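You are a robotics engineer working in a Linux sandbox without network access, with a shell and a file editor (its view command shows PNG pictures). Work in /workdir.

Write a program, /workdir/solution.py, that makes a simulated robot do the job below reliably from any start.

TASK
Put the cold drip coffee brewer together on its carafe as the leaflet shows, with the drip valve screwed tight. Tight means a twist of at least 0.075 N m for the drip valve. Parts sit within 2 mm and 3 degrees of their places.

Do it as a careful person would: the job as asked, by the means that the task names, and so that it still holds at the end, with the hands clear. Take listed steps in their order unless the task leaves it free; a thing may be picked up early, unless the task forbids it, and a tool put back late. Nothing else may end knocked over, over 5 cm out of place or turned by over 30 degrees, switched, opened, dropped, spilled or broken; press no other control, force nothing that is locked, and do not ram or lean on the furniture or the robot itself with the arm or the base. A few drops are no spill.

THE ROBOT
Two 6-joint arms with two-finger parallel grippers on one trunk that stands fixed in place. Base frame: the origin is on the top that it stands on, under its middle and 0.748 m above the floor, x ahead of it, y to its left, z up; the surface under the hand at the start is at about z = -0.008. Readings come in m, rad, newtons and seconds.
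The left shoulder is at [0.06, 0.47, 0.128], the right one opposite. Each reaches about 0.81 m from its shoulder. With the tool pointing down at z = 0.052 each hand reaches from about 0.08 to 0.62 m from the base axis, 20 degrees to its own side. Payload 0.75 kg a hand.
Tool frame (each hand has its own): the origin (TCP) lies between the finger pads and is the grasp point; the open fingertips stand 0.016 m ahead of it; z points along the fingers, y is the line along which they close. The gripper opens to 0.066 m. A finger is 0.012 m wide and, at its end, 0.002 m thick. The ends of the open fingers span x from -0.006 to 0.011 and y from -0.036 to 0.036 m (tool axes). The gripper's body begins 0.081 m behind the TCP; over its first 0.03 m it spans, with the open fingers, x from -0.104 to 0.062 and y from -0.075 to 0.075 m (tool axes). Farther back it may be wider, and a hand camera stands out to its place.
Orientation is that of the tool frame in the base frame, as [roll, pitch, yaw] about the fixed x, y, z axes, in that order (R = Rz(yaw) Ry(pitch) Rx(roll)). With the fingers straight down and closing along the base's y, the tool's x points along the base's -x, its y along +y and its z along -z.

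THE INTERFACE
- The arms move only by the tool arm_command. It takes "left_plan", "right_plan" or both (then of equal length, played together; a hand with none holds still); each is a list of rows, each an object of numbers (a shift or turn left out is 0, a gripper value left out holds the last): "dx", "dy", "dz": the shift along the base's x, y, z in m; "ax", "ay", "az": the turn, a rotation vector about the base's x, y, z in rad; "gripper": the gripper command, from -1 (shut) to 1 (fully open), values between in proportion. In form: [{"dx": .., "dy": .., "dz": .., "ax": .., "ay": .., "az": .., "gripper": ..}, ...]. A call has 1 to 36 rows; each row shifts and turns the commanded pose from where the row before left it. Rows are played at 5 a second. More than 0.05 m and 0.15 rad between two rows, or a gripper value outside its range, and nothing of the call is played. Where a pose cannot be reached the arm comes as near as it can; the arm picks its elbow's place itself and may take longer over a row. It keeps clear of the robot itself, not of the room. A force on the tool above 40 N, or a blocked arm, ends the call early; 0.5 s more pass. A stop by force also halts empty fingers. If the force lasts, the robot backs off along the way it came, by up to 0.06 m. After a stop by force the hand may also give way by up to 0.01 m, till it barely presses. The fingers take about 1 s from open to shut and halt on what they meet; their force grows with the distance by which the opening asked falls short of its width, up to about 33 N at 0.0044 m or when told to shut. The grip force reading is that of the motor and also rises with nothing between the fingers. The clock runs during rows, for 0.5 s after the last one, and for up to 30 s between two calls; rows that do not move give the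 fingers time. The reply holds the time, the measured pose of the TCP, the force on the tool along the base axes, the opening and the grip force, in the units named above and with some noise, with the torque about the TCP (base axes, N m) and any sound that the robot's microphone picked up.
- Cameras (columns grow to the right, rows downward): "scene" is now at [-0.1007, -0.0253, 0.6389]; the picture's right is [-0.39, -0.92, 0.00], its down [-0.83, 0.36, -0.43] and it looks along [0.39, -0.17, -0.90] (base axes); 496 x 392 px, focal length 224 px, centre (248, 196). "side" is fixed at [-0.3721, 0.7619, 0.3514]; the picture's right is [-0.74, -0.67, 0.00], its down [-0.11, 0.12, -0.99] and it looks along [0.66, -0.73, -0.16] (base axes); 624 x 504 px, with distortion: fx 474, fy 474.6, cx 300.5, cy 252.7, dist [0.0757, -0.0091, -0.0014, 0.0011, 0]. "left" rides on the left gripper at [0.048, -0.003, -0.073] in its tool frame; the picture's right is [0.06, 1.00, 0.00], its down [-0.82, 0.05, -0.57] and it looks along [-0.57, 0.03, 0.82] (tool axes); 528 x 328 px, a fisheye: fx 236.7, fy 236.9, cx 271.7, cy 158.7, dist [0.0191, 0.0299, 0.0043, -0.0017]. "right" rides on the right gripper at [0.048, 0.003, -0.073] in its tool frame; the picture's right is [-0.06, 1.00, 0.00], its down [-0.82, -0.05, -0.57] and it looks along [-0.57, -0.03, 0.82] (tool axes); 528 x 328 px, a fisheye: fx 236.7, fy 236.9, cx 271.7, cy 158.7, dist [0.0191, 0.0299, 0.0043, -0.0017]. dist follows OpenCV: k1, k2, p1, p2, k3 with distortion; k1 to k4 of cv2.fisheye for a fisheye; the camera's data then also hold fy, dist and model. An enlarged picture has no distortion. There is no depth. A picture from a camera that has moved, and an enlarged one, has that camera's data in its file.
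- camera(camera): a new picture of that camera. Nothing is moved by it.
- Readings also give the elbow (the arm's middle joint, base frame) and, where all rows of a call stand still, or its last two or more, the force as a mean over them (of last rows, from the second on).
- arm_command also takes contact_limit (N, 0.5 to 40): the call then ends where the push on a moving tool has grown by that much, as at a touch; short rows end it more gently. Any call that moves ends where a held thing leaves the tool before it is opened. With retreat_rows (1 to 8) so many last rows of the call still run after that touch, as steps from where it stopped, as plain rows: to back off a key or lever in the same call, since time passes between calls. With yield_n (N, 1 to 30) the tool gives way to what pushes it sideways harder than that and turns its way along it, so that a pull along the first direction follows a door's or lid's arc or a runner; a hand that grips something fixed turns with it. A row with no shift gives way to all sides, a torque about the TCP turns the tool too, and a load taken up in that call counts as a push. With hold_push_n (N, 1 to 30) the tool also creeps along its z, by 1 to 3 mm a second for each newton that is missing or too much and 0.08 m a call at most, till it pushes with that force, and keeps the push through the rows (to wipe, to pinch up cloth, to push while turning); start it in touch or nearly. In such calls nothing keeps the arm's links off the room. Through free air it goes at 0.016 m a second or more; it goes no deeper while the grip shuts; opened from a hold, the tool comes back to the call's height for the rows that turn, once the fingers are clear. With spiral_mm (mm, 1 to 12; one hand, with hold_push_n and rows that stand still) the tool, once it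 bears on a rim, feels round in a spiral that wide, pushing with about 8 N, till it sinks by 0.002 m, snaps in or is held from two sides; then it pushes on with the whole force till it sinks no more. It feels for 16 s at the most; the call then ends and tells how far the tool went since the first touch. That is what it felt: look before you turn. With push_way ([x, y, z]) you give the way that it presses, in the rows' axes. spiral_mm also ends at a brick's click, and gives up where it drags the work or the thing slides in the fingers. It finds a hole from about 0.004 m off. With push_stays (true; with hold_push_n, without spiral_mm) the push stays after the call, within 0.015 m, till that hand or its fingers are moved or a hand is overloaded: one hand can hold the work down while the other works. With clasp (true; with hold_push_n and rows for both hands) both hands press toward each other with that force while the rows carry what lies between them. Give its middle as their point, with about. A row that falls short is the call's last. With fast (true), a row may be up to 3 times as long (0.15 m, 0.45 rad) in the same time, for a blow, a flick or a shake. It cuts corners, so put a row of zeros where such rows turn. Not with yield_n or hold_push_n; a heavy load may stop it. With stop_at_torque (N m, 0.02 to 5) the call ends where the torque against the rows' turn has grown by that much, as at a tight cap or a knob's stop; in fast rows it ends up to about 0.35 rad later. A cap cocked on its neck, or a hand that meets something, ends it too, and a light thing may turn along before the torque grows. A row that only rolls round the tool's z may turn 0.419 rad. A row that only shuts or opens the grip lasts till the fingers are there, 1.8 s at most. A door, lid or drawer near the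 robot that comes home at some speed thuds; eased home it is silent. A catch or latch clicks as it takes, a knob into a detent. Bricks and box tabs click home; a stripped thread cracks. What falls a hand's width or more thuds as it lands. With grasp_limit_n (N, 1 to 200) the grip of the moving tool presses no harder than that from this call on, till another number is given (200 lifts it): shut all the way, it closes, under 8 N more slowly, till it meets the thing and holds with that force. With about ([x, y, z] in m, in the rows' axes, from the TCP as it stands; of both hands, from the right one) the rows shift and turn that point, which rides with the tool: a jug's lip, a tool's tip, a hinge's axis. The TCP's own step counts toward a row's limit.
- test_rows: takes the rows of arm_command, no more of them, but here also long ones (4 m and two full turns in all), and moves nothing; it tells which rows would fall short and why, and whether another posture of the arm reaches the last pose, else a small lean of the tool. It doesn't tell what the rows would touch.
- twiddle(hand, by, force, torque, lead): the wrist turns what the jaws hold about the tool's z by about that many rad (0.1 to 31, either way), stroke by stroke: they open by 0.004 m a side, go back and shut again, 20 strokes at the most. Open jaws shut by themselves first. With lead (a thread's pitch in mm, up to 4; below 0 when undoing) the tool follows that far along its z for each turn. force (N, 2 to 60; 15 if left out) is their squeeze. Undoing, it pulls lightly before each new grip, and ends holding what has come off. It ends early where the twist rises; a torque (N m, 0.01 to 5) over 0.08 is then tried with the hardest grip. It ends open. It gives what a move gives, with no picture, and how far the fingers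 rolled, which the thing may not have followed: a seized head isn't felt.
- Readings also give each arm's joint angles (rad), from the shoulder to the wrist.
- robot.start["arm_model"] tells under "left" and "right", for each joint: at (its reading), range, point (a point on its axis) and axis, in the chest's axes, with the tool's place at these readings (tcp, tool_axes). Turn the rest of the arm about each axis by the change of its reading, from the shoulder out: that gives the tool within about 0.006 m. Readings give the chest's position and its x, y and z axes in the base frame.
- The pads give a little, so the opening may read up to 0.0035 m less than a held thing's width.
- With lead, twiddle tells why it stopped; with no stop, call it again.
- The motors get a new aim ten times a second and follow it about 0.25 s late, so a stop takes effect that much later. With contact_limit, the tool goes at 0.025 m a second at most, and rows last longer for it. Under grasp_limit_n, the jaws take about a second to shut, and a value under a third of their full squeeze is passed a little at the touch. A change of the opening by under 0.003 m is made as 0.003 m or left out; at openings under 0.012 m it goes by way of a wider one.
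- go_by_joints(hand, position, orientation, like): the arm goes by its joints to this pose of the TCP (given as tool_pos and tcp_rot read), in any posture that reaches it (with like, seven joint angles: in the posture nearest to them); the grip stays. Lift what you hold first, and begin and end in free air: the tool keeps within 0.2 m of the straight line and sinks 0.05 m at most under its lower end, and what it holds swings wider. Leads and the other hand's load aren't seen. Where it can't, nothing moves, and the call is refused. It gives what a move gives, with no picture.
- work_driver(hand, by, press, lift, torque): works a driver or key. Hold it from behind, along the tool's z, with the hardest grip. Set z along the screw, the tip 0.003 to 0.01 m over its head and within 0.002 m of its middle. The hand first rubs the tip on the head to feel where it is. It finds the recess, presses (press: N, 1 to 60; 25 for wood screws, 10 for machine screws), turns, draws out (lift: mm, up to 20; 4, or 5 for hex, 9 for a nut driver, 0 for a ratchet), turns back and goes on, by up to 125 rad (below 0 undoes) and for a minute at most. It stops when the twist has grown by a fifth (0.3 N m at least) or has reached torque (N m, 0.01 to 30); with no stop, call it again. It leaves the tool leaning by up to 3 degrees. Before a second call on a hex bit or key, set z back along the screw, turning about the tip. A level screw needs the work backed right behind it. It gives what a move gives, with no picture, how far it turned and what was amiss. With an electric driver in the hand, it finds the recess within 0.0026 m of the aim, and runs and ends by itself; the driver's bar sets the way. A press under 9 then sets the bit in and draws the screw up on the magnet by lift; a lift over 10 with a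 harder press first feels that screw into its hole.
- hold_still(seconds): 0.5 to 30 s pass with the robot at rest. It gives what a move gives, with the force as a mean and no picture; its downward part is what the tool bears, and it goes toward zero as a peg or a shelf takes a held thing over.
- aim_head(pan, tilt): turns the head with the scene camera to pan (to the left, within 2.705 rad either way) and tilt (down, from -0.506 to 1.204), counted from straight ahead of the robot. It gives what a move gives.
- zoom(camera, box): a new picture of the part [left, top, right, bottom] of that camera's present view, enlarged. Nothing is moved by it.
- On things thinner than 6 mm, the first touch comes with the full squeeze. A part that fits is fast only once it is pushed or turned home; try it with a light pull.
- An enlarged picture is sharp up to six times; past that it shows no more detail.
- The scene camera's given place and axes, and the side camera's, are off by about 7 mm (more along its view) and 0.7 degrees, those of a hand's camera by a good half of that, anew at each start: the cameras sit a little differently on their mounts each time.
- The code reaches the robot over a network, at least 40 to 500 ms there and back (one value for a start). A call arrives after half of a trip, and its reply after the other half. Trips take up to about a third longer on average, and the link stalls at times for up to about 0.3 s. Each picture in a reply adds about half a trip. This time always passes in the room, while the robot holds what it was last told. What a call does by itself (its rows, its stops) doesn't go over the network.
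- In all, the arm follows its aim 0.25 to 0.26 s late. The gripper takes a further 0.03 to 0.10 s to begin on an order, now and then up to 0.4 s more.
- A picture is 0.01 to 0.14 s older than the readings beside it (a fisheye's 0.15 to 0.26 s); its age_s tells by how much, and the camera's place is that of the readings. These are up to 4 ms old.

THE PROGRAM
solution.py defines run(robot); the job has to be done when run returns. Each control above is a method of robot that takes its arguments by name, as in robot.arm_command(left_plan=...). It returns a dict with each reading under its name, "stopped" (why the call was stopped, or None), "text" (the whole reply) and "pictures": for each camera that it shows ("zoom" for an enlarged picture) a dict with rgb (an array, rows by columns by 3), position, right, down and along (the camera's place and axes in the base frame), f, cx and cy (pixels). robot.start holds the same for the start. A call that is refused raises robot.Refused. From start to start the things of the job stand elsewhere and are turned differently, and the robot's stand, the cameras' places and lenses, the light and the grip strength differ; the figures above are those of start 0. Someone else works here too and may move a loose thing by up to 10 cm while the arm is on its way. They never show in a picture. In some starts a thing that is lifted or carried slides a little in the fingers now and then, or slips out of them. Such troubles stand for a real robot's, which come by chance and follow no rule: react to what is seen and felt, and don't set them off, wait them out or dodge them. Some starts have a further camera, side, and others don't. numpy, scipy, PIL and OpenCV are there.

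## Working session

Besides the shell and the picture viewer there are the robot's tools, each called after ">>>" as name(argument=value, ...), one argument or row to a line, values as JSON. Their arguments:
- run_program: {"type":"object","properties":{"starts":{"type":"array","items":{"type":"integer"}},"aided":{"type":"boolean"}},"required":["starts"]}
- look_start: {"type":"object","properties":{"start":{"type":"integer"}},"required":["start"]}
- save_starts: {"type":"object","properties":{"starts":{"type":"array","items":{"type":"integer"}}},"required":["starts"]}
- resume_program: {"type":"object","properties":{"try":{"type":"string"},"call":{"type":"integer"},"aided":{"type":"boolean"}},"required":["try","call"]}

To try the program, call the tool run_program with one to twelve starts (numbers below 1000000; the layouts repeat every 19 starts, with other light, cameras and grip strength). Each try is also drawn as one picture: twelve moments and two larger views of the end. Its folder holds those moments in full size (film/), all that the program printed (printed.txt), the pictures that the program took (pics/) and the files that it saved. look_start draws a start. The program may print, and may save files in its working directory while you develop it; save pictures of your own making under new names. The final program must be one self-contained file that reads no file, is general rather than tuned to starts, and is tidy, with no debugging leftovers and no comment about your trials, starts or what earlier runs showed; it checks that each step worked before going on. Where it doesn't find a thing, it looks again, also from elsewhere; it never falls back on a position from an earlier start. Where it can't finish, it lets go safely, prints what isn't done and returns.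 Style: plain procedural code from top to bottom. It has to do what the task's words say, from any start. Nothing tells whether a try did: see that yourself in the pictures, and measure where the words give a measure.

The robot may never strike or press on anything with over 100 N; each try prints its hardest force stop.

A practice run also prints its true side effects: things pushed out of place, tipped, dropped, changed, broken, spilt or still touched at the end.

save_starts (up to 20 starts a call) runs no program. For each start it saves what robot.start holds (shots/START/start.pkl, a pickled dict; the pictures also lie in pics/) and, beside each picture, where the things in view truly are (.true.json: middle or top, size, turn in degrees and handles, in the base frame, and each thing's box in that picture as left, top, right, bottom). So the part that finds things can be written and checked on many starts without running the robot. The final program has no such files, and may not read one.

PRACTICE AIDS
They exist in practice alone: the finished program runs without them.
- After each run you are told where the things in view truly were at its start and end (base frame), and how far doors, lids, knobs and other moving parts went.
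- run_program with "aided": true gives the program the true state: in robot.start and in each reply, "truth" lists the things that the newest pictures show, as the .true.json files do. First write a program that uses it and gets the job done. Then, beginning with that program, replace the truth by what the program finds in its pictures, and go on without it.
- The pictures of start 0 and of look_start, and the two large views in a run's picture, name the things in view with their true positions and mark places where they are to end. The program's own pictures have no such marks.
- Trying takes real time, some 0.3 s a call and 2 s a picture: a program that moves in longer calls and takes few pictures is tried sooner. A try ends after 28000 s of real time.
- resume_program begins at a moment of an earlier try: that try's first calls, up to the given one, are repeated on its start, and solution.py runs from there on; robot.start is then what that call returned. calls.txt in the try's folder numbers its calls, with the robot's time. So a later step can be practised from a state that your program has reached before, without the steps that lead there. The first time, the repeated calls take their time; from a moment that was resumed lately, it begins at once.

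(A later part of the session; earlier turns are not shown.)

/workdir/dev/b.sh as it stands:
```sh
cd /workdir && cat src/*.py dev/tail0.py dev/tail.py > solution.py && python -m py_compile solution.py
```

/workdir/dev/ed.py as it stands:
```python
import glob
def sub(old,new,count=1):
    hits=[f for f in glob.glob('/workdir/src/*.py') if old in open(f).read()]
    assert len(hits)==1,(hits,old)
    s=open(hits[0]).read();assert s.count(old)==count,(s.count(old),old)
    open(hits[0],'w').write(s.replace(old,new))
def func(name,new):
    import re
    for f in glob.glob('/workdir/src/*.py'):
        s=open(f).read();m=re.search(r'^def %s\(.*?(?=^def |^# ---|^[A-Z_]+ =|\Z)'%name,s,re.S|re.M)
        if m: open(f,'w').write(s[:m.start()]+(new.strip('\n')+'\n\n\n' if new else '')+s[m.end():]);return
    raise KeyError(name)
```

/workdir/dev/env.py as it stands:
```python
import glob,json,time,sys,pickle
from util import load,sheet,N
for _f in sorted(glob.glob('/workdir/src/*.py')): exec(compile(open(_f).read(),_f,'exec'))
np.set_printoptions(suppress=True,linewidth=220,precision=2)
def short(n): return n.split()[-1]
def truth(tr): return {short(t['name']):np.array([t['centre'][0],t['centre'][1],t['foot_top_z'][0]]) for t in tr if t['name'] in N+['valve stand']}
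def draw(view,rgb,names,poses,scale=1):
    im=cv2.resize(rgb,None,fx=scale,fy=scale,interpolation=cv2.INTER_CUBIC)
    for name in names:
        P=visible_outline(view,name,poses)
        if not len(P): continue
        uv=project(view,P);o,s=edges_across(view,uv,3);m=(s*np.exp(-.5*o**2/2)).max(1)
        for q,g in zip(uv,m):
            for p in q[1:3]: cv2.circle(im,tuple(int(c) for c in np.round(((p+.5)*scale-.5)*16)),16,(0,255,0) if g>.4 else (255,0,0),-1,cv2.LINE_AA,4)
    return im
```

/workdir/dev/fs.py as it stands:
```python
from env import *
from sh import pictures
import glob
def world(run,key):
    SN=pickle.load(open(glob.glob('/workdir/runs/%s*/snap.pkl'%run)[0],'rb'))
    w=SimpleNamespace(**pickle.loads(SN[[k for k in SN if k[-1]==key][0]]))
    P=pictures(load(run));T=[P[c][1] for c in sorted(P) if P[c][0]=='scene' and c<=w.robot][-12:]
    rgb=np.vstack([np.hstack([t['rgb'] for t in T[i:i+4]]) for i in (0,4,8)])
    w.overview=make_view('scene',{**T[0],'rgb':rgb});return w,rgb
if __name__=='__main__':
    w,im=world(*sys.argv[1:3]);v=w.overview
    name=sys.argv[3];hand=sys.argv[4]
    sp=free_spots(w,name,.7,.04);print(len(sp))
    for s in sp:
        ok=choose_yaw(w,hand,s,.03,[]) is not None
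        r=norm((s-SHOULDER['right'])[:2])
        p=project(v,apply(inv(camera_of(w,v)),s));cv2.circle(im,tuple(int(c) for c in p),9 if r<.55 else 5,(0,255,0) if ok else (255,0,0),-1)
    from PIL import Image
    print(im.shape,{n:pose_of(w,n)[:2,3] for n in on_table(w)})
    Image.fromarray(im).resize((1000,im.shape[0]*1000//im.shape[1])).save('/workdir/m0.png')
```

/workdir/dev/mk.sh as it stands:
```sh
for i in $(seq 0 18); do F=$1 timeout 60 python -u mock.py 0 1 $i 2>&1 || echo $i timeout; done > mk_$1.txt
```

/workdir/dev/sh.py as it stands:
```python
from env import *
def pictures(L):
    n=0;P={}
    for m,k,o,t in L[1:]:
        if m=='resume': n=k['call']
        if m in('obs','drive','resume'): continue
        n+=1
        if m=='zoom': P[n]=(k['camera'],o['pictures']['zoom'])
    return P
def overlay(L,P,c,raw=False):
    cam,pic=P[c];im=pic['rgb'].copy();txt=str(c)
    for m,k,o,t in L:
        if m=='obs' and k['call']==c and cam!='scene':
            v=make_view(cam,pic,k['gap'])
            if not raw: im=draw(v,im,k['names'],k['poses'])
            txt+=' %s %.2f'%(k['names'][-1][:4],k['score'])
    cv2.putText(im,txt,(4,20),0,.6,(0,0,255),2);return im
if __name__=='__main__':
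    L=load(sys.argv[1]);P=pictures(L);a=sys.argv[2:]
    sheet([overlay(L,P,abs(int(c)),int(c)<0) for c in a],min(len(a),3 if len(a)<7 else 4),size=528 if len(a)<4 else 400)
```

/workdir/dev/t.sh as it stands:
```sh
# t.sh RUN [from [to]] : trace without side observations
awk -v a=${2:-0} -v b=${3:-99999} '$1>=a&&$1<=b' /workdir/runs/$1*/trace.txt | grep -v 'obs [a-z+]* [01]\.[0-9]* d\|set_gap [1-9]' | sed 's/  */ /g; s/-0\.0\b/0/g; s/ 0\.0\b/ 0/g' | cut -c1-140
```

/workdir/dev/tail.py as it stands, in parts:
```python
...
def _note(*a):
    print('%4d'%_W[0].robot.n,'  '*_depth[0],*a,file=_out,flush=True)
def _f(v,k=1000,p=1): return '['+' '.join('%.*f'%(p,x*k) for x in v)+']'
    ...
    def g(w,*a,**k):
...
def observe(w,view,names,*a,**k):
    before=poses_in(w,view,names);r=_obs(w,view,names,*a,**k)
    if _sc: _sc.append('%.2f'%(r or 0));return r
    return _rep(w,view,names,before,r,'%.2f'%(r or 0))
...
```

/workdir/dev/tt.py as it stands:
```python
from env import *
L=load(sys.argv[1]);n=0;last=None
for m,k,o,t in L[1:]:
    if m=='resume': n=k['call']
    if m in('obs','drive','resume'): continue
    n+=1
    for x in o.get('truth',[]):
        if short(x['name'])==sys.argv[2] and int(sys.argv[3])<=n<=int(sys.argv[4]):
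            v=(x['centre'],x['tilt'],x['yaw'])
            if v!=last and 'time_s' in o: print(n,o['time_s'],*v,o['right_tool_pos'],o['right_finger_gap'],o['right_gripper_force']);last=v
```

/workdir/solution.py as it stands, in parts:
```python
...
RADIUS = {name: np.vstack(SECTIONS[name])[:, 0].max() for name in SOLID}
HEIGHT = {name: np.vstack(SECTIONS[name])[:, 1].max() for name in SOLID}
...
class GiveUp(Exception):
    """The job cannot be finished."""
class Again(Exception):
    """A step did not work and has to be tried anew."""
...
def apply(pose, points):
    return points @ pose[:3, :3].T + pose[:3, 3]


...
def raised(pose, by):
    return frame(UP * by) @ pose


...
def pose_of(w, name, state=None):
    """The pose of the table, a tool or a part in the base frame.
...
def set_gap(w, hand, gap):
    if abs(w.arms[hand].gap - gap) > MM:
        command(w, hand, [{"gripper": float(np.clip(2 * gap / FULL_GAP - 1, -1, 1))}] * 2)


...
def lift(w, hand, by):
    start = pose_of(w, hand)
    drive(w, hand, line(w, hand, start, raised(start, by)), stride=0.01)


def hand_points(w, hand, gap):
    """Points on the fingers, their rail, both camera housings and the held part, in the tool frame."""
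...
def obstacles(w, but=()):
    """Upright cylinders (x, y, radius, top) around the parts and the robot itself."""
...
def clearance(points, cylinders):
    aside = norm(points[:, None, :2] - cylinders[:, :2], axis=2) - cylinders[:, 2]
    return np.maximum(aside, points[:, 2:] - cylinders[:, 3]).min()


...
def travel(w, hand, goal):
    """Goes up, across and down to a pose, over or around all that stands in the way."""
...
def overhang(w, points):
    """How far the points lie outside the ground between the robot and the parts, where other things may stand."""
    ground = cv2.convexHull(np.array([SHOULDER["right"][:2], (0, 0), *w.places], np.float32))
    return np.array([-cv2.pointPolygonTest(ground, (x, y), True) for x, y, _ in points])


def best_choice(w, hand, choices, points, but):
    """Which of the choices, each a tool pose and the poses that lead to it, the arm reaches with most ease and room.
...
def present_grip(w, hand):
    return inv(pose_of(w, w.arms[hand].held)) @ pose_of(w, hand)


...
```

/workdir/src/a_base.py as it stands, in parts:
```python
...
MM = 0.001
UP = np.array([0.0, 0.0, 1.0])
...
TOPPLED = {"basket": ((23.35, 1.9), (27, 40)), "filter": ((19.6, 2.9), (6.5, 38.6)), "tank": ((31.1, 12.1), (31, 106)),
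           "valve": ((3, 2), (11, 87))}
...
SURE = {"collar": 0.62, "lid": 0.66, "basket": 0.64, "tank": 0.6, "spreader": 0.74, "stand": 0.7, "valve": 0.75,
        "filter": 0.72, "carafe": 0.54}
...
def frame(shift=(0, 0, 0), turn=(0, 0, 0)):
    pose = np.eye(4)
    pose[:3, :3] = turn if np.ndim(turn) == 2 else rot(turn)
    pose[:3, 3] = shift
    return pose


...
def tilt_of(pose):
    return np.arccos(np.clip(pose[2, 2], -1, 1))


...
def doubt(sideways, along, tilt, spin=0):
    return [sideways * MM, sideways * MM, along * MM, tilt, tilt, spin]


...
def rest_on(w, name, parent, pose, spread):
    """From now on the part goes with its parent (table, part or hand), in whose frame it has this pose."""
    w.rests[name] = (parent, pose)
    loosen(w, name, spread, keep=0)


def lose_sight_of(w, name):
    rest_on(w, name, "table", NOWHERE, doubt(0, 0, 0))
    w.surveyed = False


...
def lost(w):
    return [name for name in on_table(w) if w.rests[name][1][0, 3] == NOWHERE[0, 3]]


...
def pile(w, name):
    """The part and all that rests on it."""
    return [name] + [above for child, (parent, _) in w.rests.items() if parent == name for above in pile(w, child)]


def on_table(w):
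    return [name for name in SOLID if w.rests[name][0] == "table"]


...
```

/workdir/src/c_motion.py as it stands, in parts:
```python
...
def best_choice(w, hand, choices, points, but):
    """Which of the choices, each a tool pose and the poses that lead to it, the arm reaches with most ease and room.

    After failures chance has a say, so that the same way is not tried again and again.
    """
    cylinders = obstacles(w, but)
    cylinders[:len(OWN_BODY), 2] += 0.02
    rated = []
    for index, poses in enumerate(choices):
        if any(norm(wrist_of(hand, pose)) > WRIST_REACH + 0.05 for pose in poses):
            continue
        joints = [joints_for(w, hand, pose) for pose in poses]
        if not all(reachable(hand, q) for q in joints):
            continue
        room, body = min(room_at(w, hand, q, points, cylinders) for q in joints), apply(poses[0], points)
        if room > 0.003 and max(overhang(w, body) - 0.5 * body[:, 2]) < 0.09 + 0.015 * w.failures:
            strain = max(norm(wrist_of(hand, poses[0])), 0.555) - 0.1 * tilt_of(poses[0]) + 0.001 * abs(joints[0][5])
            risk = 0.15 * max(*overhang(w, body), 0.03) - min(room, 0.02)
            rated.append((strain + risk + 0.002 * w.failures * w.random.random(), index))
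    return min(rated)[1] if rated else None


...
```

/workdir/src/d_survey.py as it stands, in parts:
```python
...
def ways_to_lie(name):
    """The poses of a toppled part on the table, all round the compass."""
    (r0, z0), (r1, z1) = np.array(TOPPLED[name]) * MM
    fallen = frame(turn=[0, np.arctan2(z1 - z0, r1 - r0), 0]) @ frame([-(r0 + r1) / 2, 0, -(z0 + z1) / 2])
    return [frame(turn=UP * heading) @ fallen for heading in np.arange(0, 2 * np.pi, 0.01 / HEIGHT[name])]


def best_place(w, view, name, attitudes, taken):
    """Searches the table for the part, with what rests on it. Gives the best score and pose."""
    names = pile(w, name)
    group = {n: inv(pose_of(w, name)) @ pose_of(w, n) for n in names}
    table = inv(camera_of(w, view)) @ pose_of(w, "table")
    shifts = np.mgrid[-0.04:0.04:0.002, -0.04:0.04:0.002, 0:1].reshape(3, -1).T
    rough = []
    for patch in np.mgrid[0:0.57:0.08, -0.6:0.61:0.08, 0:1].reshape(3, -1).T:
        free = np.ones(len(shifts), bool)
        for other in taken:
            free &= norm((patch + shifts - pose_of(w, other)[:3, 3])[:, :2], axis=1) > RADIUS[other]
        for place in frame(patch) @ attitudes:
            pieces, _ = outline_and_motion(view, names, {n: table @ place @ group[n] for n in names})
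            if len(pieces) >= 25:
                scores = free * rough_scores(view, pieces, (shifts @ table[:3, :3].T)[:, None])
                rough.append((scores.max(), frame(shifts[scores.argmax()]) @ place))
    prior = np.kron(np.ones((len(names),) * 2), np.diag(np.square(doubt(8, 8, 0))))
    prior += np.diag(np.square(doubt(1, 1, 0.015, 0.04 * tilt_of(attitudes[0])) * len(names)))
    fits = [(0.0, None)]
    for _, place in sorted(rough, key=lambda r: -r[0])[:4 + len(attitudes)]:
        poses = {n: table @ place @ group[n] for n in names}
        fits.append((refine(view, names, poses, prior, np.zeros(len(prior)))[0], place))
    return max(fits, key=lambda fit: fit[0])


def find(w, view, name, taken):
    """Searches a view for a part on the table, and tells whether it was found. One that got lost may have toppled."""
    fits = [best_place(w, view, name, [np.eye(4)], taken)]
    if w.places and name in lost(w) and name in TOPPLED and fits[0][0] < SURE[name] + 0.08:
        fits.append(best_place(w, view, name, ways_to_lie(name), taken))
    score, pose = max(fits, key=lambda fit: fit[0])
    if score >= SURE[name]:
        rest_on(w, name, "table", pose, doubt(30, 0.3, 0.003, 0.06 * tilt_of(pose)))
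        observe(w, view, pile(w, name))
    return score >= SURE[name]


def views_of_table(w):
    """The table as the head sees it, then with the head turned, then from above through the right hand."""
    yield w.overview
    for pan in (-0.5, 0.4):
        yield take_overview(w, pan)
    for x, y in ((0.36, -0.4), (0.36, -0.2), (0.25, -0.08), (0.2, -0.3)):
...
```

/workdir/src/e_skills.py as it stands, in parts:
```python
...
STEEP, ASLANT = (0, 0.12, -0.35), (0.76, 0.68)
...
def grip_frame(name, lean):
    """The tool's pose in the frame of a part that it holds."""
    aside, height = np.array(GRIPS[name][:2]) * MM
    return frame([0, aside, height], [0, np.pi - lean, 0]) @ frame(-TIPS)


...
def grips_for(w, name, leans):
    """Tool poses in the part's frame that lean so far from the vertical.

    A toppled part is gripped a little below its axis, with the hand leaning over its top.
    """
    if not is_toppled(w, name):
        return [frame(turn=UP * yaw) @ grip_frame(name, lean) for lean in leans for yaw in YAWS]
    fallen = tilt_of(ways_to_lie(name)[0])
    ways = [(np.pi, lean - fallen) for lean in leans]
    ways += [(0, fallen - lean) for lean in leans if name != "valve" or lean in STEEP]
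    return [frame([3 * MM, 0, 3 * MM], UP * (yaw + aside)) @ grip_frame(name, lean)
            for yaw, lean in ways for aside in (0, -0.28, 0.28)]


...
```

```bash
cd /workdir/dev && python - <<'E'
from ed import *
sub('''    ways = [(np.pi, lean - fallen) for lean in leans]
    ways += [(0, fallen - lean) for lean in leans if name != "valve" or lean in STEEP]
    return [frame([3 * MM, 0, 3 * MM], UP * (yaw + aside)) @ grip_frame(name, lean)
            for yaw, lean in ways for aside in (0, -0.28, 0.28)]
''','''    above, below = (np.pi, -1), (0, 1)
    sides = {("valve", ASLANT): [above], ("filter", ASLANT): [below]}.get((name, leans), [above, below])
    return [frame([3 * MM, 0, 3 * MM], UP * (yaw + aside)) @ grip_frame(name, sign * (fallen - lean))
            for lean in leans for yaw, sign in sides for aside in (0, -0.28, 0.28)]
''')
sub('''with the hand leaning over its top.
''','''with the hand leaning over its top. Turned upright,
    the long valve is seen only if the hand's camera comes above it, and the low filter needs the camera below.
''')
sub('< 0.09 + 0.015 * w.failures','< 0.065 + 0.015 * w.failures')
E
bash b.sh; cat e.sh tail0.py; grep STEP ../runs/025_start{26,37,33,31}/trace.txt | tr -s ' ' | sed 's/.*start//; s/.trace.txt//; s/STEP..fit_part., //' | tr '\n' ' '
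export OMP_NUM_THREADS=1; (bash mk.sh filter; python -u mock.py 0 1 > mk_all.txt 2>&1 ) >/dev/null 2>&1 &
```

```text
cd /workdir; (echo "RESUME=$1"; cat src/*.py dev/tail0.py dev/tail.py dev/x1.py dev/e.py) > solution.py; python -m py_compile solution.py

import pickle as _pk, time as _tm
LOG=[]
class Rec:
    def __init__(s,r): s.r=r; s.start=r.start; s.Refused=r.Refused; LOG.append(('start',{},r.start,''));s.tag='';s.n=0
    def __getattr__(s,n):
        f=getattr(s.r,n)
        def g(**k):
            t=_tm.time(); s.n+=1; o=f(**k); o['real']=_tm.time()-t; LOG.append((n,k,o,s.tag)); return o
        return g
26: 2 STEP ('fit_part', 'collar') 26: 86 STEP ('fit_part', 'basket') 26: 124 STEP ('fit_part', 'filter') 26: 161 STEP ('fit_part', 'spreader') 26: 196 STEP ('fit_part', 'tank') 26: 271 STEP ('clear_hands',) 37: 2 STEP ('fit_part', 'collar') 37: 54 STEP ('fit_part', 'basket') 37: 87 STEP ('fit_part', 'filter') 37: 184 STEP ('fit_part', 'spreader') 37: 212 STEP ('fit_part', 'tank') 37: 243 STEP ('fit_part', 'lid') 37: 273 STEP ('fit_part', 'valve') 37: 314 STEP ('g',) 37: 354 STEP ('clear_hands',) 33: 2 STEP ('fit_part', 'collar') 33: 90 STEP ('fit_part', 'basket') 33: 124 STEP ('fit_part', 'filter') 33: 189 STEP ('fit_part', 'spreader') 33: 216 STEP ('fit_part', 'tank') 33: 252 STEP ('fit_part', 'lid') 33: 281 STEP ('fit_part', 'valve') 33: 322 STEP ('g',) 33: 367 STEP ('clear_hands',) 31: 2 STEP ('fit_part', 'collar') 31: 53 STEP ('fit_part', 'basket') 31: 87 STEP ('fit_part', 'filter') 31: 161 STEP ('fit_part', 'spreader') 31: 189 STEP ('fit_part', 'tank') 31: 219 STEP ('fit_part', 'lid') 31: 248 STEP ('fit_part', 'valve') 31: 290 STEP ('g',) 31: 338 STEP ('clear_hands',) 
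```

```bash
cd /workdir/dev && cat > drop.py <<'E'

_put=put_on
def put_on(w,parent,rise):
    n=w.arms['right'].held
    if n in DROP:
        DROP.remove(n);rg=np.random.default_rng(SEED+len(DROP));g=present_grip(w,'right');pts=hand_points(w,'right',.066)
        for _ in range(3000):
            P=frame([rg.uniform(.15,.4),rg.uniform(-.3,.05),0],UP*rg.uniform(0,7))@frame(turn=[0,rg.choice([-1,1])*(1.15 if n=='filter' else .85),0])@frame(turn=-UP*np.arctan2(-g[0,1],g[1,1]))
            P=raised(P,pose_of(w,'table')[2,3]+RADIUS[n]+.025)
            c=apply(P,UP*HEIGHT[n]/2)
            if overhang(w,[c])[0]<-.02 and clearance(c[None]-UP,obstacles(w))>.075 and best_choice(w,'right',[[P@g]],pts,[]) is not None: break
        travel(w,'right',P@g);lift(w,'right',-.012);set_gap(w,'right',.066);raise Again('test drop')
    return _put(w,parent,rise)
_kt2=keep_trying
def keep_trying(w,step,*a):
    if (a[:1] or ('screw',))[0]==STOP and not RESUME: raise GiveUp('test over')
    return _kt2(w,step,*a)
E
cat > d.sh <<'E'
cd /workdir; (echo "RESUME=$1;DROP=$2;STOP=$3;SEED=${4:-0}"; cat src/*.py dev/tail0.py dev/tail.py dev/drop.py) > solution.py; python -m py_compile solution.py
E
bash d.sh "('025_start26',('fit_part','tank'))" "['valve']" None
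```

```text
(no output)
```

>>> resume_program(
  try="025_start26",
  call=196,
  aided=true,
)

```text
start 26: the program ran to its end; ended at 1111 s after 267 calls; force stops 0; side effects: wj tank on the floor; picture: runs/026_start26/film.png
truly, at the start (base frame, m): glass carafe middle [0.329, 0.099, 0.036], turned 127.0 degrees; wooden collar middle [0.288, -0.154, 0.005], turned 127.0 degrees; grounds basket middle [0.429, -0.164, 0.02], turned 61.0 degrees; mesh filter middle [0.269, -0.03, 0.013], turned 115.0 degrees; drip spreader middle [0.392, -0.04, 0.002], turned 121.0 degrees; drip tank middle [0.412, -0.257, 0.046], turned 89.0 degrees; wooden tank lid middle [0.146, -0.078, 0.006], turned -162.0 degrees; drip valve middle [0.323, -0.265, 0.049], turned 116.0 degrees; valve stand middle [0.324, -0.265, 0.016], turned -64.0 degrees; ball top middle [0.378, 0.302, 0.018], turned 91.0 degrees; small orange button middle [0.289, 0.307, 0.006], turned 91.0 degrees; small black button middle [0.228, 0.307, 0.006], turned 91.0 degrees; brewer leaflet middle [0.599, -0.04, 0.126], turned -90.0 degrees; dust washer middle [0.377, 0.368, 0.014], turned 91.0 degrees; small black button middle [0.288, 0.368, 0.006], turned 91.0 degrees; peg board middle [0.377, 0.366, 0.006], turned -89.0 degrees
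truly, at the end (base frame, m): glass carafe middle [0.15, -0.212, 0.036], turned 112.0 degrees; wooden collar middle [0.15, -0.211, 0.082], turned 147.0 degrees; grounds basket middle [0.15, -0.211, 0.071], turned 61.0 degrees; mesh filter middle [0.15, -0.211, 0.067], turned 116.0 degrees; drip spreader middle [0.15, -0.21, 0.099], turned 25.0 degrees; drip tank middle [-0.079, 0.039, -0.716], turned -129.0 degrees; wooden tank lid middle [0.146, -0.078, 0.006], turned -162.0 degrees; drip valve middle [0.323, -0.265, 0.049], turned 116.0 degrees; small black button middle [0.226, 0.429, 0.006], turned 91.0 degrees; small black button middle [0.287, 0.429, 0.006], turned 91.0 degrees; small orange button middle [0.227, 0.368, 0.006], turned 91.0 degrees; small black button middle [0.288, 0.368, 0.006], turned 91.0 degrees; shaft sleeve middle [0.376, 0.426, 0.016], turned 91.0 degrees; tea set leaflet middle [0.447, -0.584, 0.126], turned -89.0 degrees; dust washer middle [0.377, 0.368, 0.014], turned 91.0 degrees; arcade stick case middle [0.309, 0.63, 0.039], turned -89.0 degrees
Not done: fit the tank, fit the lid, fit the valve, screw the valve tight (I cannot find the tank).
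real 2254 s, calls 431 s
```

```bash
cd /workdir/dev; bash t.sh 026_start26 212 330 | grep -v 'get_to_know' | cut -c1-120 | head -60; python tt.py 026_start26 tank 214 330 | cut -c1-90 | head -40
```

```text
 212 set_gap 0->61.0 n=1
 213 obs tank 0.75 0.75 d [0 -0.9 -0.4] on right [0 -0.1 -0.1] ax [-0.1 0]
 215 obs tank 0.76 0.75 d [0 0 0] on right [0 -0.1 -0.1] ax [0 0.1]
 215 put_on collar
 216 !! Again('stopped in row 6 (right hand): the held thing left the tool; the commanded pose is now the measured one')
 216 back_off
 219 let_go right
 223 survey
 224 travel [250 -470 298][3.0 -0.7 2.2][0 0.1 -0.1] n=1
 263 pick left tank
 264 travel [124 25 240][1.3 1.5 0.4][0.2 -0.1 0.1] n=1
 265 obs left 0.95 [0.7 -0.4 0.8 0.5 1.7 0.8]
 266 travel [91 4 200][-2.5 0 0.5][-0.1 0 -0.1] n=1
 267 obs left 0.95 [0.6 -0.4 0.7 1.2 2.8 1.3]
 268 travel [162 15 170][-1.4 0.3 2.8][-0.2 -0.1 -0.2] n=1
 269 obs left 0.89 [0.7 -0.4 0.7 0.8 2.0 1.2]
 269 !! Again('I cannot get at the tank')
 269 back_off
 273 survey
 274 travel [250 470 298][1.1 -0.2 -0.6][0.1 0 -0.4] n=1
 287 pick left tank
 287 !! Again('I cannot get at the tank')
 287 back_off
 291 survey
214 344.8 [0.411, -0.258, 0.079] 0 89.0 [0.4183, -0.2588, 0.1281] 0.061 32.9
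216 348.2 [0.332, -0.098, 0.024] 90 146.0 [0.4156, -0.2569, 0.24] 0.0037 0.1
217 349.4 [0.067, 0.081, 0.024] 90 -34.0 [0.4157, -0.257, 0.2398] 0.0 22.9
218 350.3 [-0.115, 0.188, 0.001] 62 -106.0 [0.4157, -0.257, 0.2398] 0.0 22.7
219 351.6 [-0.062, 0.057, -0.715] 90 137.0 [0.4157, -0.257, 0.2398] 0.0 22.7
220 352.9 [-0.079, 0.039, -0.716] 90 -129.0 [0.4159, -0.2574, 0.2398] 0.012 0.1
```

```bash
cd /workdir/dev; grep 'Not\|time\|{\|LIM\|JUM\|Err' mk_filter.txt mk_all.txt | sed 's/Not done.*tight//' | cut -c1-150; wc -l mk_all.txt
```

```text
mk_filter.txt:4 4 [ 0.18 -0.04] 158 r:fil.3 r:fil.7 r:fil {'brewer': (0.001, 'filter')}
mk_filter.txt:9 9 [ 0.26 -0.15] -131  (I cannot get at the filter). 
mk_filter.txt:10 10 [0.43 0.1 ] -174  (I cannot get at the filter). 
mk_all.txt:0 0 r:col r:bas l:fil.3 r:fil l:spr.3 r:spr r:tan r:lid r:val {'tea': (0.011, 'valve')}
19 mk_all.txt
```

```bash
cd /workdir/dev; awk '$1>223' ../runs/026_start26/trace.txt | grep 'obs tank' | tr -s ' ' | cut -c1-90 | head -5
cat > lf.py <<'E'
from fs import *
for run in sys.argv[2:]:
    w,rgb=world(run,'basket');out=run
    for name in sys.argv[1].split(','):
        keep=w.rests[name];old=pose_of(w,name)[:3,3];lose_sight_of(w,name)
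        s,p=best_place(w,w.overview,name,ways_to_lie(name),[n for n in on_table(w) if n!=name]);c=apply(p,UP*HEIGHT[name]/2);w.rests[name]=keep
        out+=' | %s %.2f %s oh %.2f d %.2f'%(name,s,c[:2],overhang(w,[c])[0],norm((c-old)[:2]))
    print(out,flush=True)
E
export OMP_NUM_THREADS=1; timeout 560 python lf.py tank,basket 025_start33 025_start25 025_start30 > l1.txt 2>&1 & timeout 560 python lf.py valve,filter 025_start33 025_start25 025_start30 025_start24 > l2.txt 2>&1; wait; cat l1.txt l2.txt
```

```text
 287 obs tank 0.37 d [0.0 0.0 0.0] on table [64.4 -654.9 31.1] ax [3.5 57.2]
 340 obs tank 0.37 0.33 d [0.0 0.0 0.0] on table [524.9 -181.4 31.1] ax [24.3 51.9]
 411 obs tank 0.38 d [0.0 0.0 0.0] on table [545.0 -140.3 31.1] ax [37.9 43.0]
025_start33 | tank 0.52 [-0.04  0.59] oh 0.50 d 0.64 | basket 0.58 [ 0.5  -0.27] oh 0.11 d 0.28
025_start25 | tank 0.57 [ 0.34 -0.17] oh -0.08 d 0.02 | basket 0.63 [ 0.53 -0.16] oh 0.11 d 0.20
025_start30 | tank 0.46 [0.01 0.01] oh 0.00 d 0.22 | basket 0.55 [0.35 0.02] oh -0.02 d 0.00
025_start33 | valve 0.75 [ 0.45 -0.32] oh 0.10 d 0.29 | filter 0.61 [0.31 0.56] oh 0.43 d 0.54
025_start25 | valve 0.76 [ 0.48 -0.08] oh 0.07 d 0.20 | filter 0.65 [ 0.53 -0.58] oh 0.32 d 0.71
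025_start30 | valve 0.75 [0.59 0.62] oh 0.51 d 1.00 | filter 0.77 [ 0.41 -0.58] oh 0.33 d 0.74
025_start24 | valve 0.74 [ 0.47 -0.13] oh 0.07 d 0.38 | filter 0.61 [ 0.49 -0.35] oh 0.16 d 0.58
```

```bash
cd /workdir/dev && python - <<'E'
from ed import *
func('find','''
def find(w, view, name, taken):
    """Searches a view for a part on the table, and tells whether it was found.

    One that got lost may have toppled. There are many ways to lie, so that takes a better match.
    """
    patches = np.mgrid[0:0.57:0.08, -0.6:0.61:0.08, 0:1].reshape(3, -1).T
    score, pose = best_place(w, view, name, [np.eye(4)], patches, taken)
    if w.places and name in lost(w) and name in TOPPLED and score < SURE[name] + 0.08:
        lying = best_place(w, view, name, ways_to_lie(name), patches[overhang(w, patches) < 0.15], taken)
        if lying[0] > max(score, SURE[name] + 0.06):
            score, pose = lying
    if score >= SURE[name]:
        rest_on(w, name, "table", pose, doubt(30, 0.3, 0.003, 0.06 * tilt_of(pose)))
        observe(w, view, pile(w, name))
    return score >= SURE[name]
''')
sub('def best_place(w, view, name, attitudes, taken):','def best_place(w, view, name, attitudes, patches, taken):')
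sub('"""Searches the table for the part,','"""Searches patches of the table for the part,')
sub('    for patch in np.mgrid[0:0.57:0.08, -0.6:0.61:0.08, 0:1].reshape(3, -1).T:\n','    for patch in patches:\n')
E
cat >> tail.py <<'E'
_bp=best_place
def best_place(w,view,name,att,*a):
    r=_bp(w,view,name,att,*a)
    if w.places: _note('search',name,len(att),view.camera,'%.2f'%r[0],_f(r[1][:2,3],p=0) if r[1] is not None else '')
    return r
E
bash d.sh "('025_start33',('fit_part','tank'))" "['tank','valve']" "'screw'"
```

```text
(no output)
```

>>> resume_program(
  try="025_start33",
  call=216,
  aided=true,
)

```text
start 33: the program ran to its end; ended at 417 s after 68 calls; force stops 0; side effects: none; picture: runs/027_start33/film.png
truly, at the start (base frame, m): glass carafe middle [0.279, -0.215, 0.037], turned 155.0 degrees; wooden collar middle [0.176, 0.147, 0.006], turned 109.0 degrees; grounds basket middle [0.303, -0.07, 0.021], turned -171.0 degrees; mesh filter middle [0.447, 0.041, 0.015], turned -83.0 degrees; drip spreader middle [0.171, -0.116, 0.003], turned 152.0 degrees; drip tank middle [0.193, 0.006, 0.048], turned 65.0 degrees; wooden tank lid middle [0.396, -0.222, 0.008], turned -124.0 degrees; drip valve middle [0.168, -0.382, 0.05], turned 81.0 degrees; arcade stick case middle [0.388, 0.538, 0.04], turned -100.0 degrees; shaft sleeve middle [0.418, 0.325, 0.017], turned 80.0 degrees; small black button middle [0.331, 0.345, 0.007], turned 80.0 degrees; valve stand middle [0.169, -0.382, 0.017], turned -99.0 degrees; small black button middle [0.271, 0.355, 0.007], turned 80.0 degrees; dust washer middle [0.409, 0.268, 0.016], turned 80.0 degrees; tea set leaflet middle [0.308, -0.68, 0.128], turned -100.0 degrees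; small black button middle [0.321, 0.285, 0.007], turned 80.0 degrees
truly, at the end (base frame, m): glass carafe middle [0.279, -0.215, 0.037], turned 155.0 degrees; wooden collar middle [0.279, -0.216, 0.083], turned -119.0 degrees; grounds basket middle [0.279, -0.216, 0.072], turned 178.0 degrees; mesh filter middle [0.278, -0.216, 0.069], turned -153.0 degrees; drip spreader middle [0.279, -0.216, 0.101], turned 132.0 degrees; drip tank middle [0.272, -0.006, 0.026], turned -96.0 degrees; wooden tank lid middle [0.396, -0.222, 0.008], turned -124.0 degrees; drip valve middle [0.168, -0.382, 0.05], turned 81.0 degrees; brewer leaflet middle [0.575, -0.178, 0.128], turned -100.0 degrees; small black button middle [0.271, 0.355, 0.007], turned 80.0 degrees; arcade stick case middle [0.388, 0.538, 0.04], turned -100.0 degrees; small black button middle [0.331, 0.345, 0.007], turned 80.0 degrees; valve stand middle [0.169, -0.382, 0.017], turned -99.0 degrees; small orange button middle [0.261, 0.295, 0.007], turned 80.0 degrees; small black button middle [0.321, 0.285, 0.007], turned 80.0 degrees; shaft sleeve middle [0.418, 0.325, 0.017], turned 80.0 degrees
Not done: fit the tank, fit the lid, fit the valve, screw the valve tight (the tank is not in the hand as it should be).
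Not done: clear the hands (test over).
real 71 s, calls 60 s
```

```bash
cd /workdir/dev && sed -i "s/set_gap(w,'right',.066);raise/set_gap(w,'right',.066);note_loss(w,w.arms['right']);lift(w,'right',.05);raise/" drop.py && bash d.sh "('025_start33',('fit_part','tank'))" "['tank','valve']" "'screw'"
```

```text
(no output)
```

>>> resume_program(
  try="025_start33",
  call=216,
  aided=true,
)

```text
start 33: the program ran to its end; ended at 704 s after 206 calls; force stops 0; side effects: none; picture: runs/028_start33/film.png
truly, at the start (base frame, m): glass carafe middle [0.279, -0.215, 0.037], turned 155.0 degrees; wooden collar middle [0.176, 0.147, 0.006], turned 109.0 degrees; grounds basket middle [0.303, -0.07, 0.021], turned -171.0 degrees; mesh filter middle [0.447, 0.041, 0.015], turned -83.0 degrees; drip spreader middle [0.171, -0.116, 0.003], turned 152.0 degrees; drip tank middle [0.193, 0.006, 0.048], turned 65.0 degrees; wooden tank lid middle [0.396, -0.222, 0.008], turned -124.0 degrees; drip valve middle [0.168, -0.382, 0.05], turned 81.0 degrees; arcade stick case middle [0.388, 0.538, 0.04], turned -100.0 degrees; shaft sleeve middle [0.418, 0.325, 0.017], turned 80.0 degrees; small black button middle [0.331, 0.345, 0.007], turned 80.0 degrees; valve stand middle [0.169, -0.382, 0.017], turned -99.0 degrees; small black button middle [0.271, 0.355, 0.007], turned 80.0 degrees; dust washer middle [0.409, 0.268, 0.016], turned 80.0 degrees; tea set leaflet middle [0.308, -0.68, 0.128], turned -100.0 degrees; small black button middle [0.321, 0.285, 0.007], turned 80.0 degrees
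truly, at the end (base frame, m): glass carafe middle [0.279, -0.215, 0.037], turned 155.0 degrees; wooden collar middle [0.278, -0.216, 0.083], turned -119.0 degrees; grounds basket middle [0.279, -0.216, 0.072], turned 178.0 degrees; drip spreader middle [0.279, -0.216, 0.101], turned 132.0 degrees; drip tank middle [0.278, -0.216, 0.139], turned 160.0 degrees; wooden tank lid middle [0.278, -0.217, 0.198], turned 146.0 degrees; drip valve middle [0.206, -0.134, 0.003], turned -143.0 degrees; valve stand middle [0.168, -0.383, 0.017], turned -99.0 degrees; small black button middle [0.271, 0.355, 0.007], turned 80.0 degrees; arcade stick case middle [0.388, 0.538, 0.04], turned -100.0 degrees; small black button middle [0.331, 0.345, 0.007], turned 80.0 degrees; small orange button middle [0.261, 0.295, 0.007], turned 80.0 degrees; small black button middle [0.321, 0.285, 0.007], turned 80.0 degrees; shaft sleeve middle [0.418, 0.325, 0.017], turned 80.0 degrees; small black button middle [0.251, 0.235, 0.007], turned 80.0 degrees; dust washer middle [0.409, 0.268, 0.016], turned 80.0 degrees
Not done: fit the valve, screw the valve tight (I cannot find the valve).
Not done: clear the hands (test over).
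real 457 s, calls 251 s
```

```bash
cd /workdir/dev && bash t.sh 028 232 900 | grep -v 'get_to_know\|back_off\|survey\|sits_right' | cut -c1-105 | head -70
```

```text
 232 settle [0.1 -1.1 -0.7][-0.2 0 0.1] n=5
 233 set_gap 0->61.1 n=1
 234 obs tank 0.74 0.74 d [0.8 0.7 0.3] on right [-1.0 0.1 -0.6] ax [0.3 -0.1]
 236 obs tank 0.76 0.76 d [0.0 0 0] on right [-1.1 0 -0.6] ax [0.2 -0.1]
 237 travel [290 12 119][-1.9 0 0.1][0.4 0.3 -0.2] n=1
 245 travel [250 -470 298][1.1 0.2 1.6][0 -0.4 0.5] n=1
 258 search tank 1 scene 0.64 [-28 600]
 258 search tank 67 scene 0.83 [319 -15]
 258 pick right tank
 259 travel [223 -6 114][0.5 -1.1 3.4][-0.2 0 -0.1] n=1
 260 obs tank 0.75 0.75 d [0.2 0.1 0.1] on table [319.1 -13.5 31.1] ax [-57.1 4.6]
 261 settle [-0.3 0.3 -1.3][0.3 0 0.3] n=1
 262 obs tank 0.71 0.71 d [-0.2 0.1 0] on table [319.0 -13.5 31.2] ax [-57.1 4.6]
 263 settle [0.6 -0.2 -0.3][-0.3 -0.1 0.1] n=1
 270 lower [-0.2 -0.7 -0.3][-0.2 0.2 0.1] n=7
 271 set_gap 0->61.2 n=1
 272 obs tank 0.73 0.73 d [0.3 -0.1 -0.3] on right [-5.3 0.1 -0.4] ax [44.7 -0.3]
 274 obs tank 0.74 0.74 d [0.0 0 0] on right [-5.4 0.1 -0.4] ax [44.7 -0.3]
 274 shift right tank
 274 pick right tank
 274 set_down right
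 275 travel [304 -88 126][-1.3 0.7 1.0][0.3 0 -0.5] n=1
 276 obs tank 0.78 0.78 d [0 0 0] on right [-5.4 0.1 -0.4] ax [44.7 -0.3]
 277 settle [0.1 -0.4 -0.1][-0.2 0.3 0.1] n=1
 281 lower [0.5 0.7 -0.1][0.0 -0.2 0.3] n=4
 281 let_go right
 284 obs tank 0.66 0.66 d [1.0 0.5 0] on table [315.6 -89.7 0] ax [-0.1 0]
 284 pick right tank
 285 travel [319 -88 156][-0.7 0.3 1.2][-0.3 0 0.1] n=1
 286 obs tank 0.70 0.71 d [-0.3 0.4 0.2] on table [315.7 -89.6 0] ax [-0.1 0]
 287 settle [0.1 0 1.9][-0.2 0 0] n=1
 288 obs tank 0.73 0.73 d [-0.3 -0.2 -0.1] on table [315.5 -89.8 0] ax [-0.1 0]
 289 settle [0.3 0.2 1.4][-0.1 0 0] n=1
 294 lower [0.0 -0.7 -2.0][0.1 0 0] n=5
 299 settle [0.4 1.2 0.5][0.2 -0.2 -0.1] n=5
 300 set_gap 0->61.4 n=1
 301 obs tank 0.78 0.78 d [0.2 1.6 -0.1] on right [1.0 -0.2 0.5] ax [-0.3 0.1]
 303 obs tank 0.80 0.80 d [0.0 0 0] on right [0.9 -0.1 0.6] ax [-0.3 0.1]
 303 put_on collar
 304 travel [312 -180 246][-0.7 1.4 1.1][0.2 -0.2 0.4] n=1
 305 obs tank 0.78 0.78 d [0.0 0 0] on right [0.9 -0.1 0.6] ax [-0.3 0.2]
 305 obs carafe++++ 0.67 0.66 d [0.1 -0.1 0.2] on basket [-0.1 -0.1 1.1] ax [0.5 0.2]
 306 settle [0.6 0.7 0.8][0.2 -0.3 0] n=1
 307 obs tank 0.77 0.77 d [-0.1 -0.1 0] on right [0.9 -0.1 0.6] ax [-0.4 0.2]
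 308 settle [-0.3 -0.6 0.4][0 0 0.2] n=1
 315 lower [-0.2 -0.4 0.3][0.1 -0.1 0] n=7
 316 obs tank 0.75 0.74 d [-0.3 -0.3 0] on right [1.0 -0.1 0.6] ax [-0.6 0.1]
 316 let_go right
 319 obs carafe+++++ 0.66 0.66 d [-0.7 -1.0 0.4] on collar [-0.4 -0.7 14.1] ax [0.2 0.1]
 319 obs tank 0.68 0.68 d [0 0 0] on collar [-0.4 -0.7 14.2] ax [0.2 0.1]
 319 STEP ('fit_part', 'lid')
 319 pick right lid
 320 travel [395 -222 76][0.1 -0.7 1.1][0 -0.2 0.3] n=1
 321 obs lid 0.78 0.78 d [-0.1 0.2 -0.2] on table [397.9 -224.2 -0.2] ax [0.0 0]
 322 settle [0.7 -0.4 0.3][0.1 -0.3 0.3] n=1
 323 obs lid 0.79 0.79 d [0.0 0.3 0.2] on table [397.9 -224.0 -0.1] ax [0.0 0]
 325 settle [0.5 -0.2 -0.2][0.1 -0.3 -0.3] n=1
 330 lower [0.0 -0.1 0.1][0 0 0] n=5
 331 set_gap 0->22.9 n=1
 332 obs lid 0.79 0.79 d [0.3 -0.2 -0.1] on right [-0.1 0 -0.6] ax [0.1 -0.2]
 334 obs lid 0.78 0.78 d [0.1 0.1 0] on right [-0.1 -0.1 -0.7] ax [0.0 0.1]
 334 put_on tank
 335 travel [312 -181 257][0.1 -0.1 1.3][0 -0.2 0.4] n=1
 336 obs lid 0.81 0.81 d [0.0 0 0] on right [-0.1 -0.1 -0.7] ax [0.0 0.2]
 336 obs carafe+++++ 0.53 0.54 d [-0.2 -0.1 0.6] on collar [-0.4 -0.7 14.4] ax [0.1 0.1]
 337 settle [-0.8 0.8 0][-0.2 -0.1 0.2] n=1
 338 obs lid 0.80 0.80 d [0.0 0 0] on right [-0.1 -0.1 -0.7] ax [0.1 0.3]
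 340 settle [0.0 -0.5 -1.5][-0.2 0.2 0] n=2
 345 lower [-0.1 -0.2 -1.0][0.1 0 0.1] n=5
 346 obs lid 0.83 0.82 d [0 0 0] on right [-0.1 -0.1 -0.7] ax [0.0 0.3]
```

```bash
cd /workdir; ls runs | tail -8; grep search runs/028*/trace.txt | tail -30; wc -l src/*.py
```

```text
025_start32
025_start33
025_start34
025_start35
025_start37
026_start26
027_start33
028_start33
 258    search tank 1 scene 0.64 [-28 600]
 258    search tank 67 scene 0.83 [319 -15]
 388    search valve 1 scene 0.63 [-10 -44]
 388    search valve 65 scene 0.74 [513 40]
 401    search valve 1 scene 0.58 [338 -286]
 401    search valve 65 scene 0.69 [483 -127]
 414    search valve 1 scene 0.60 [-10 36]
 414    search valve 65 scene 0.73 [459 -281]
 416    search valve 1 right 0.66 [300 -522]
 416    search valve 65 right 0.66 [460 -243]
 418    search valve 1 right 0.54 [596 -358]
 418    search valve 65 right 0.62 [580 70]
 420    search valve 1 right 0.53 [522 -256]
 420    search valve 65 right 0.62 [387 -289]
 422    search valve 1 right 0.51 [340 -136]
 422    search valve 65 right 0.77 [255 -456]
  310 src/a_base.py
  293 src/b_vision.py
  207 src/c_motion.py
  138 src/d_survey.py
  163 src/e_skills.py
  251 src/f_job.py
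 1362 total
```

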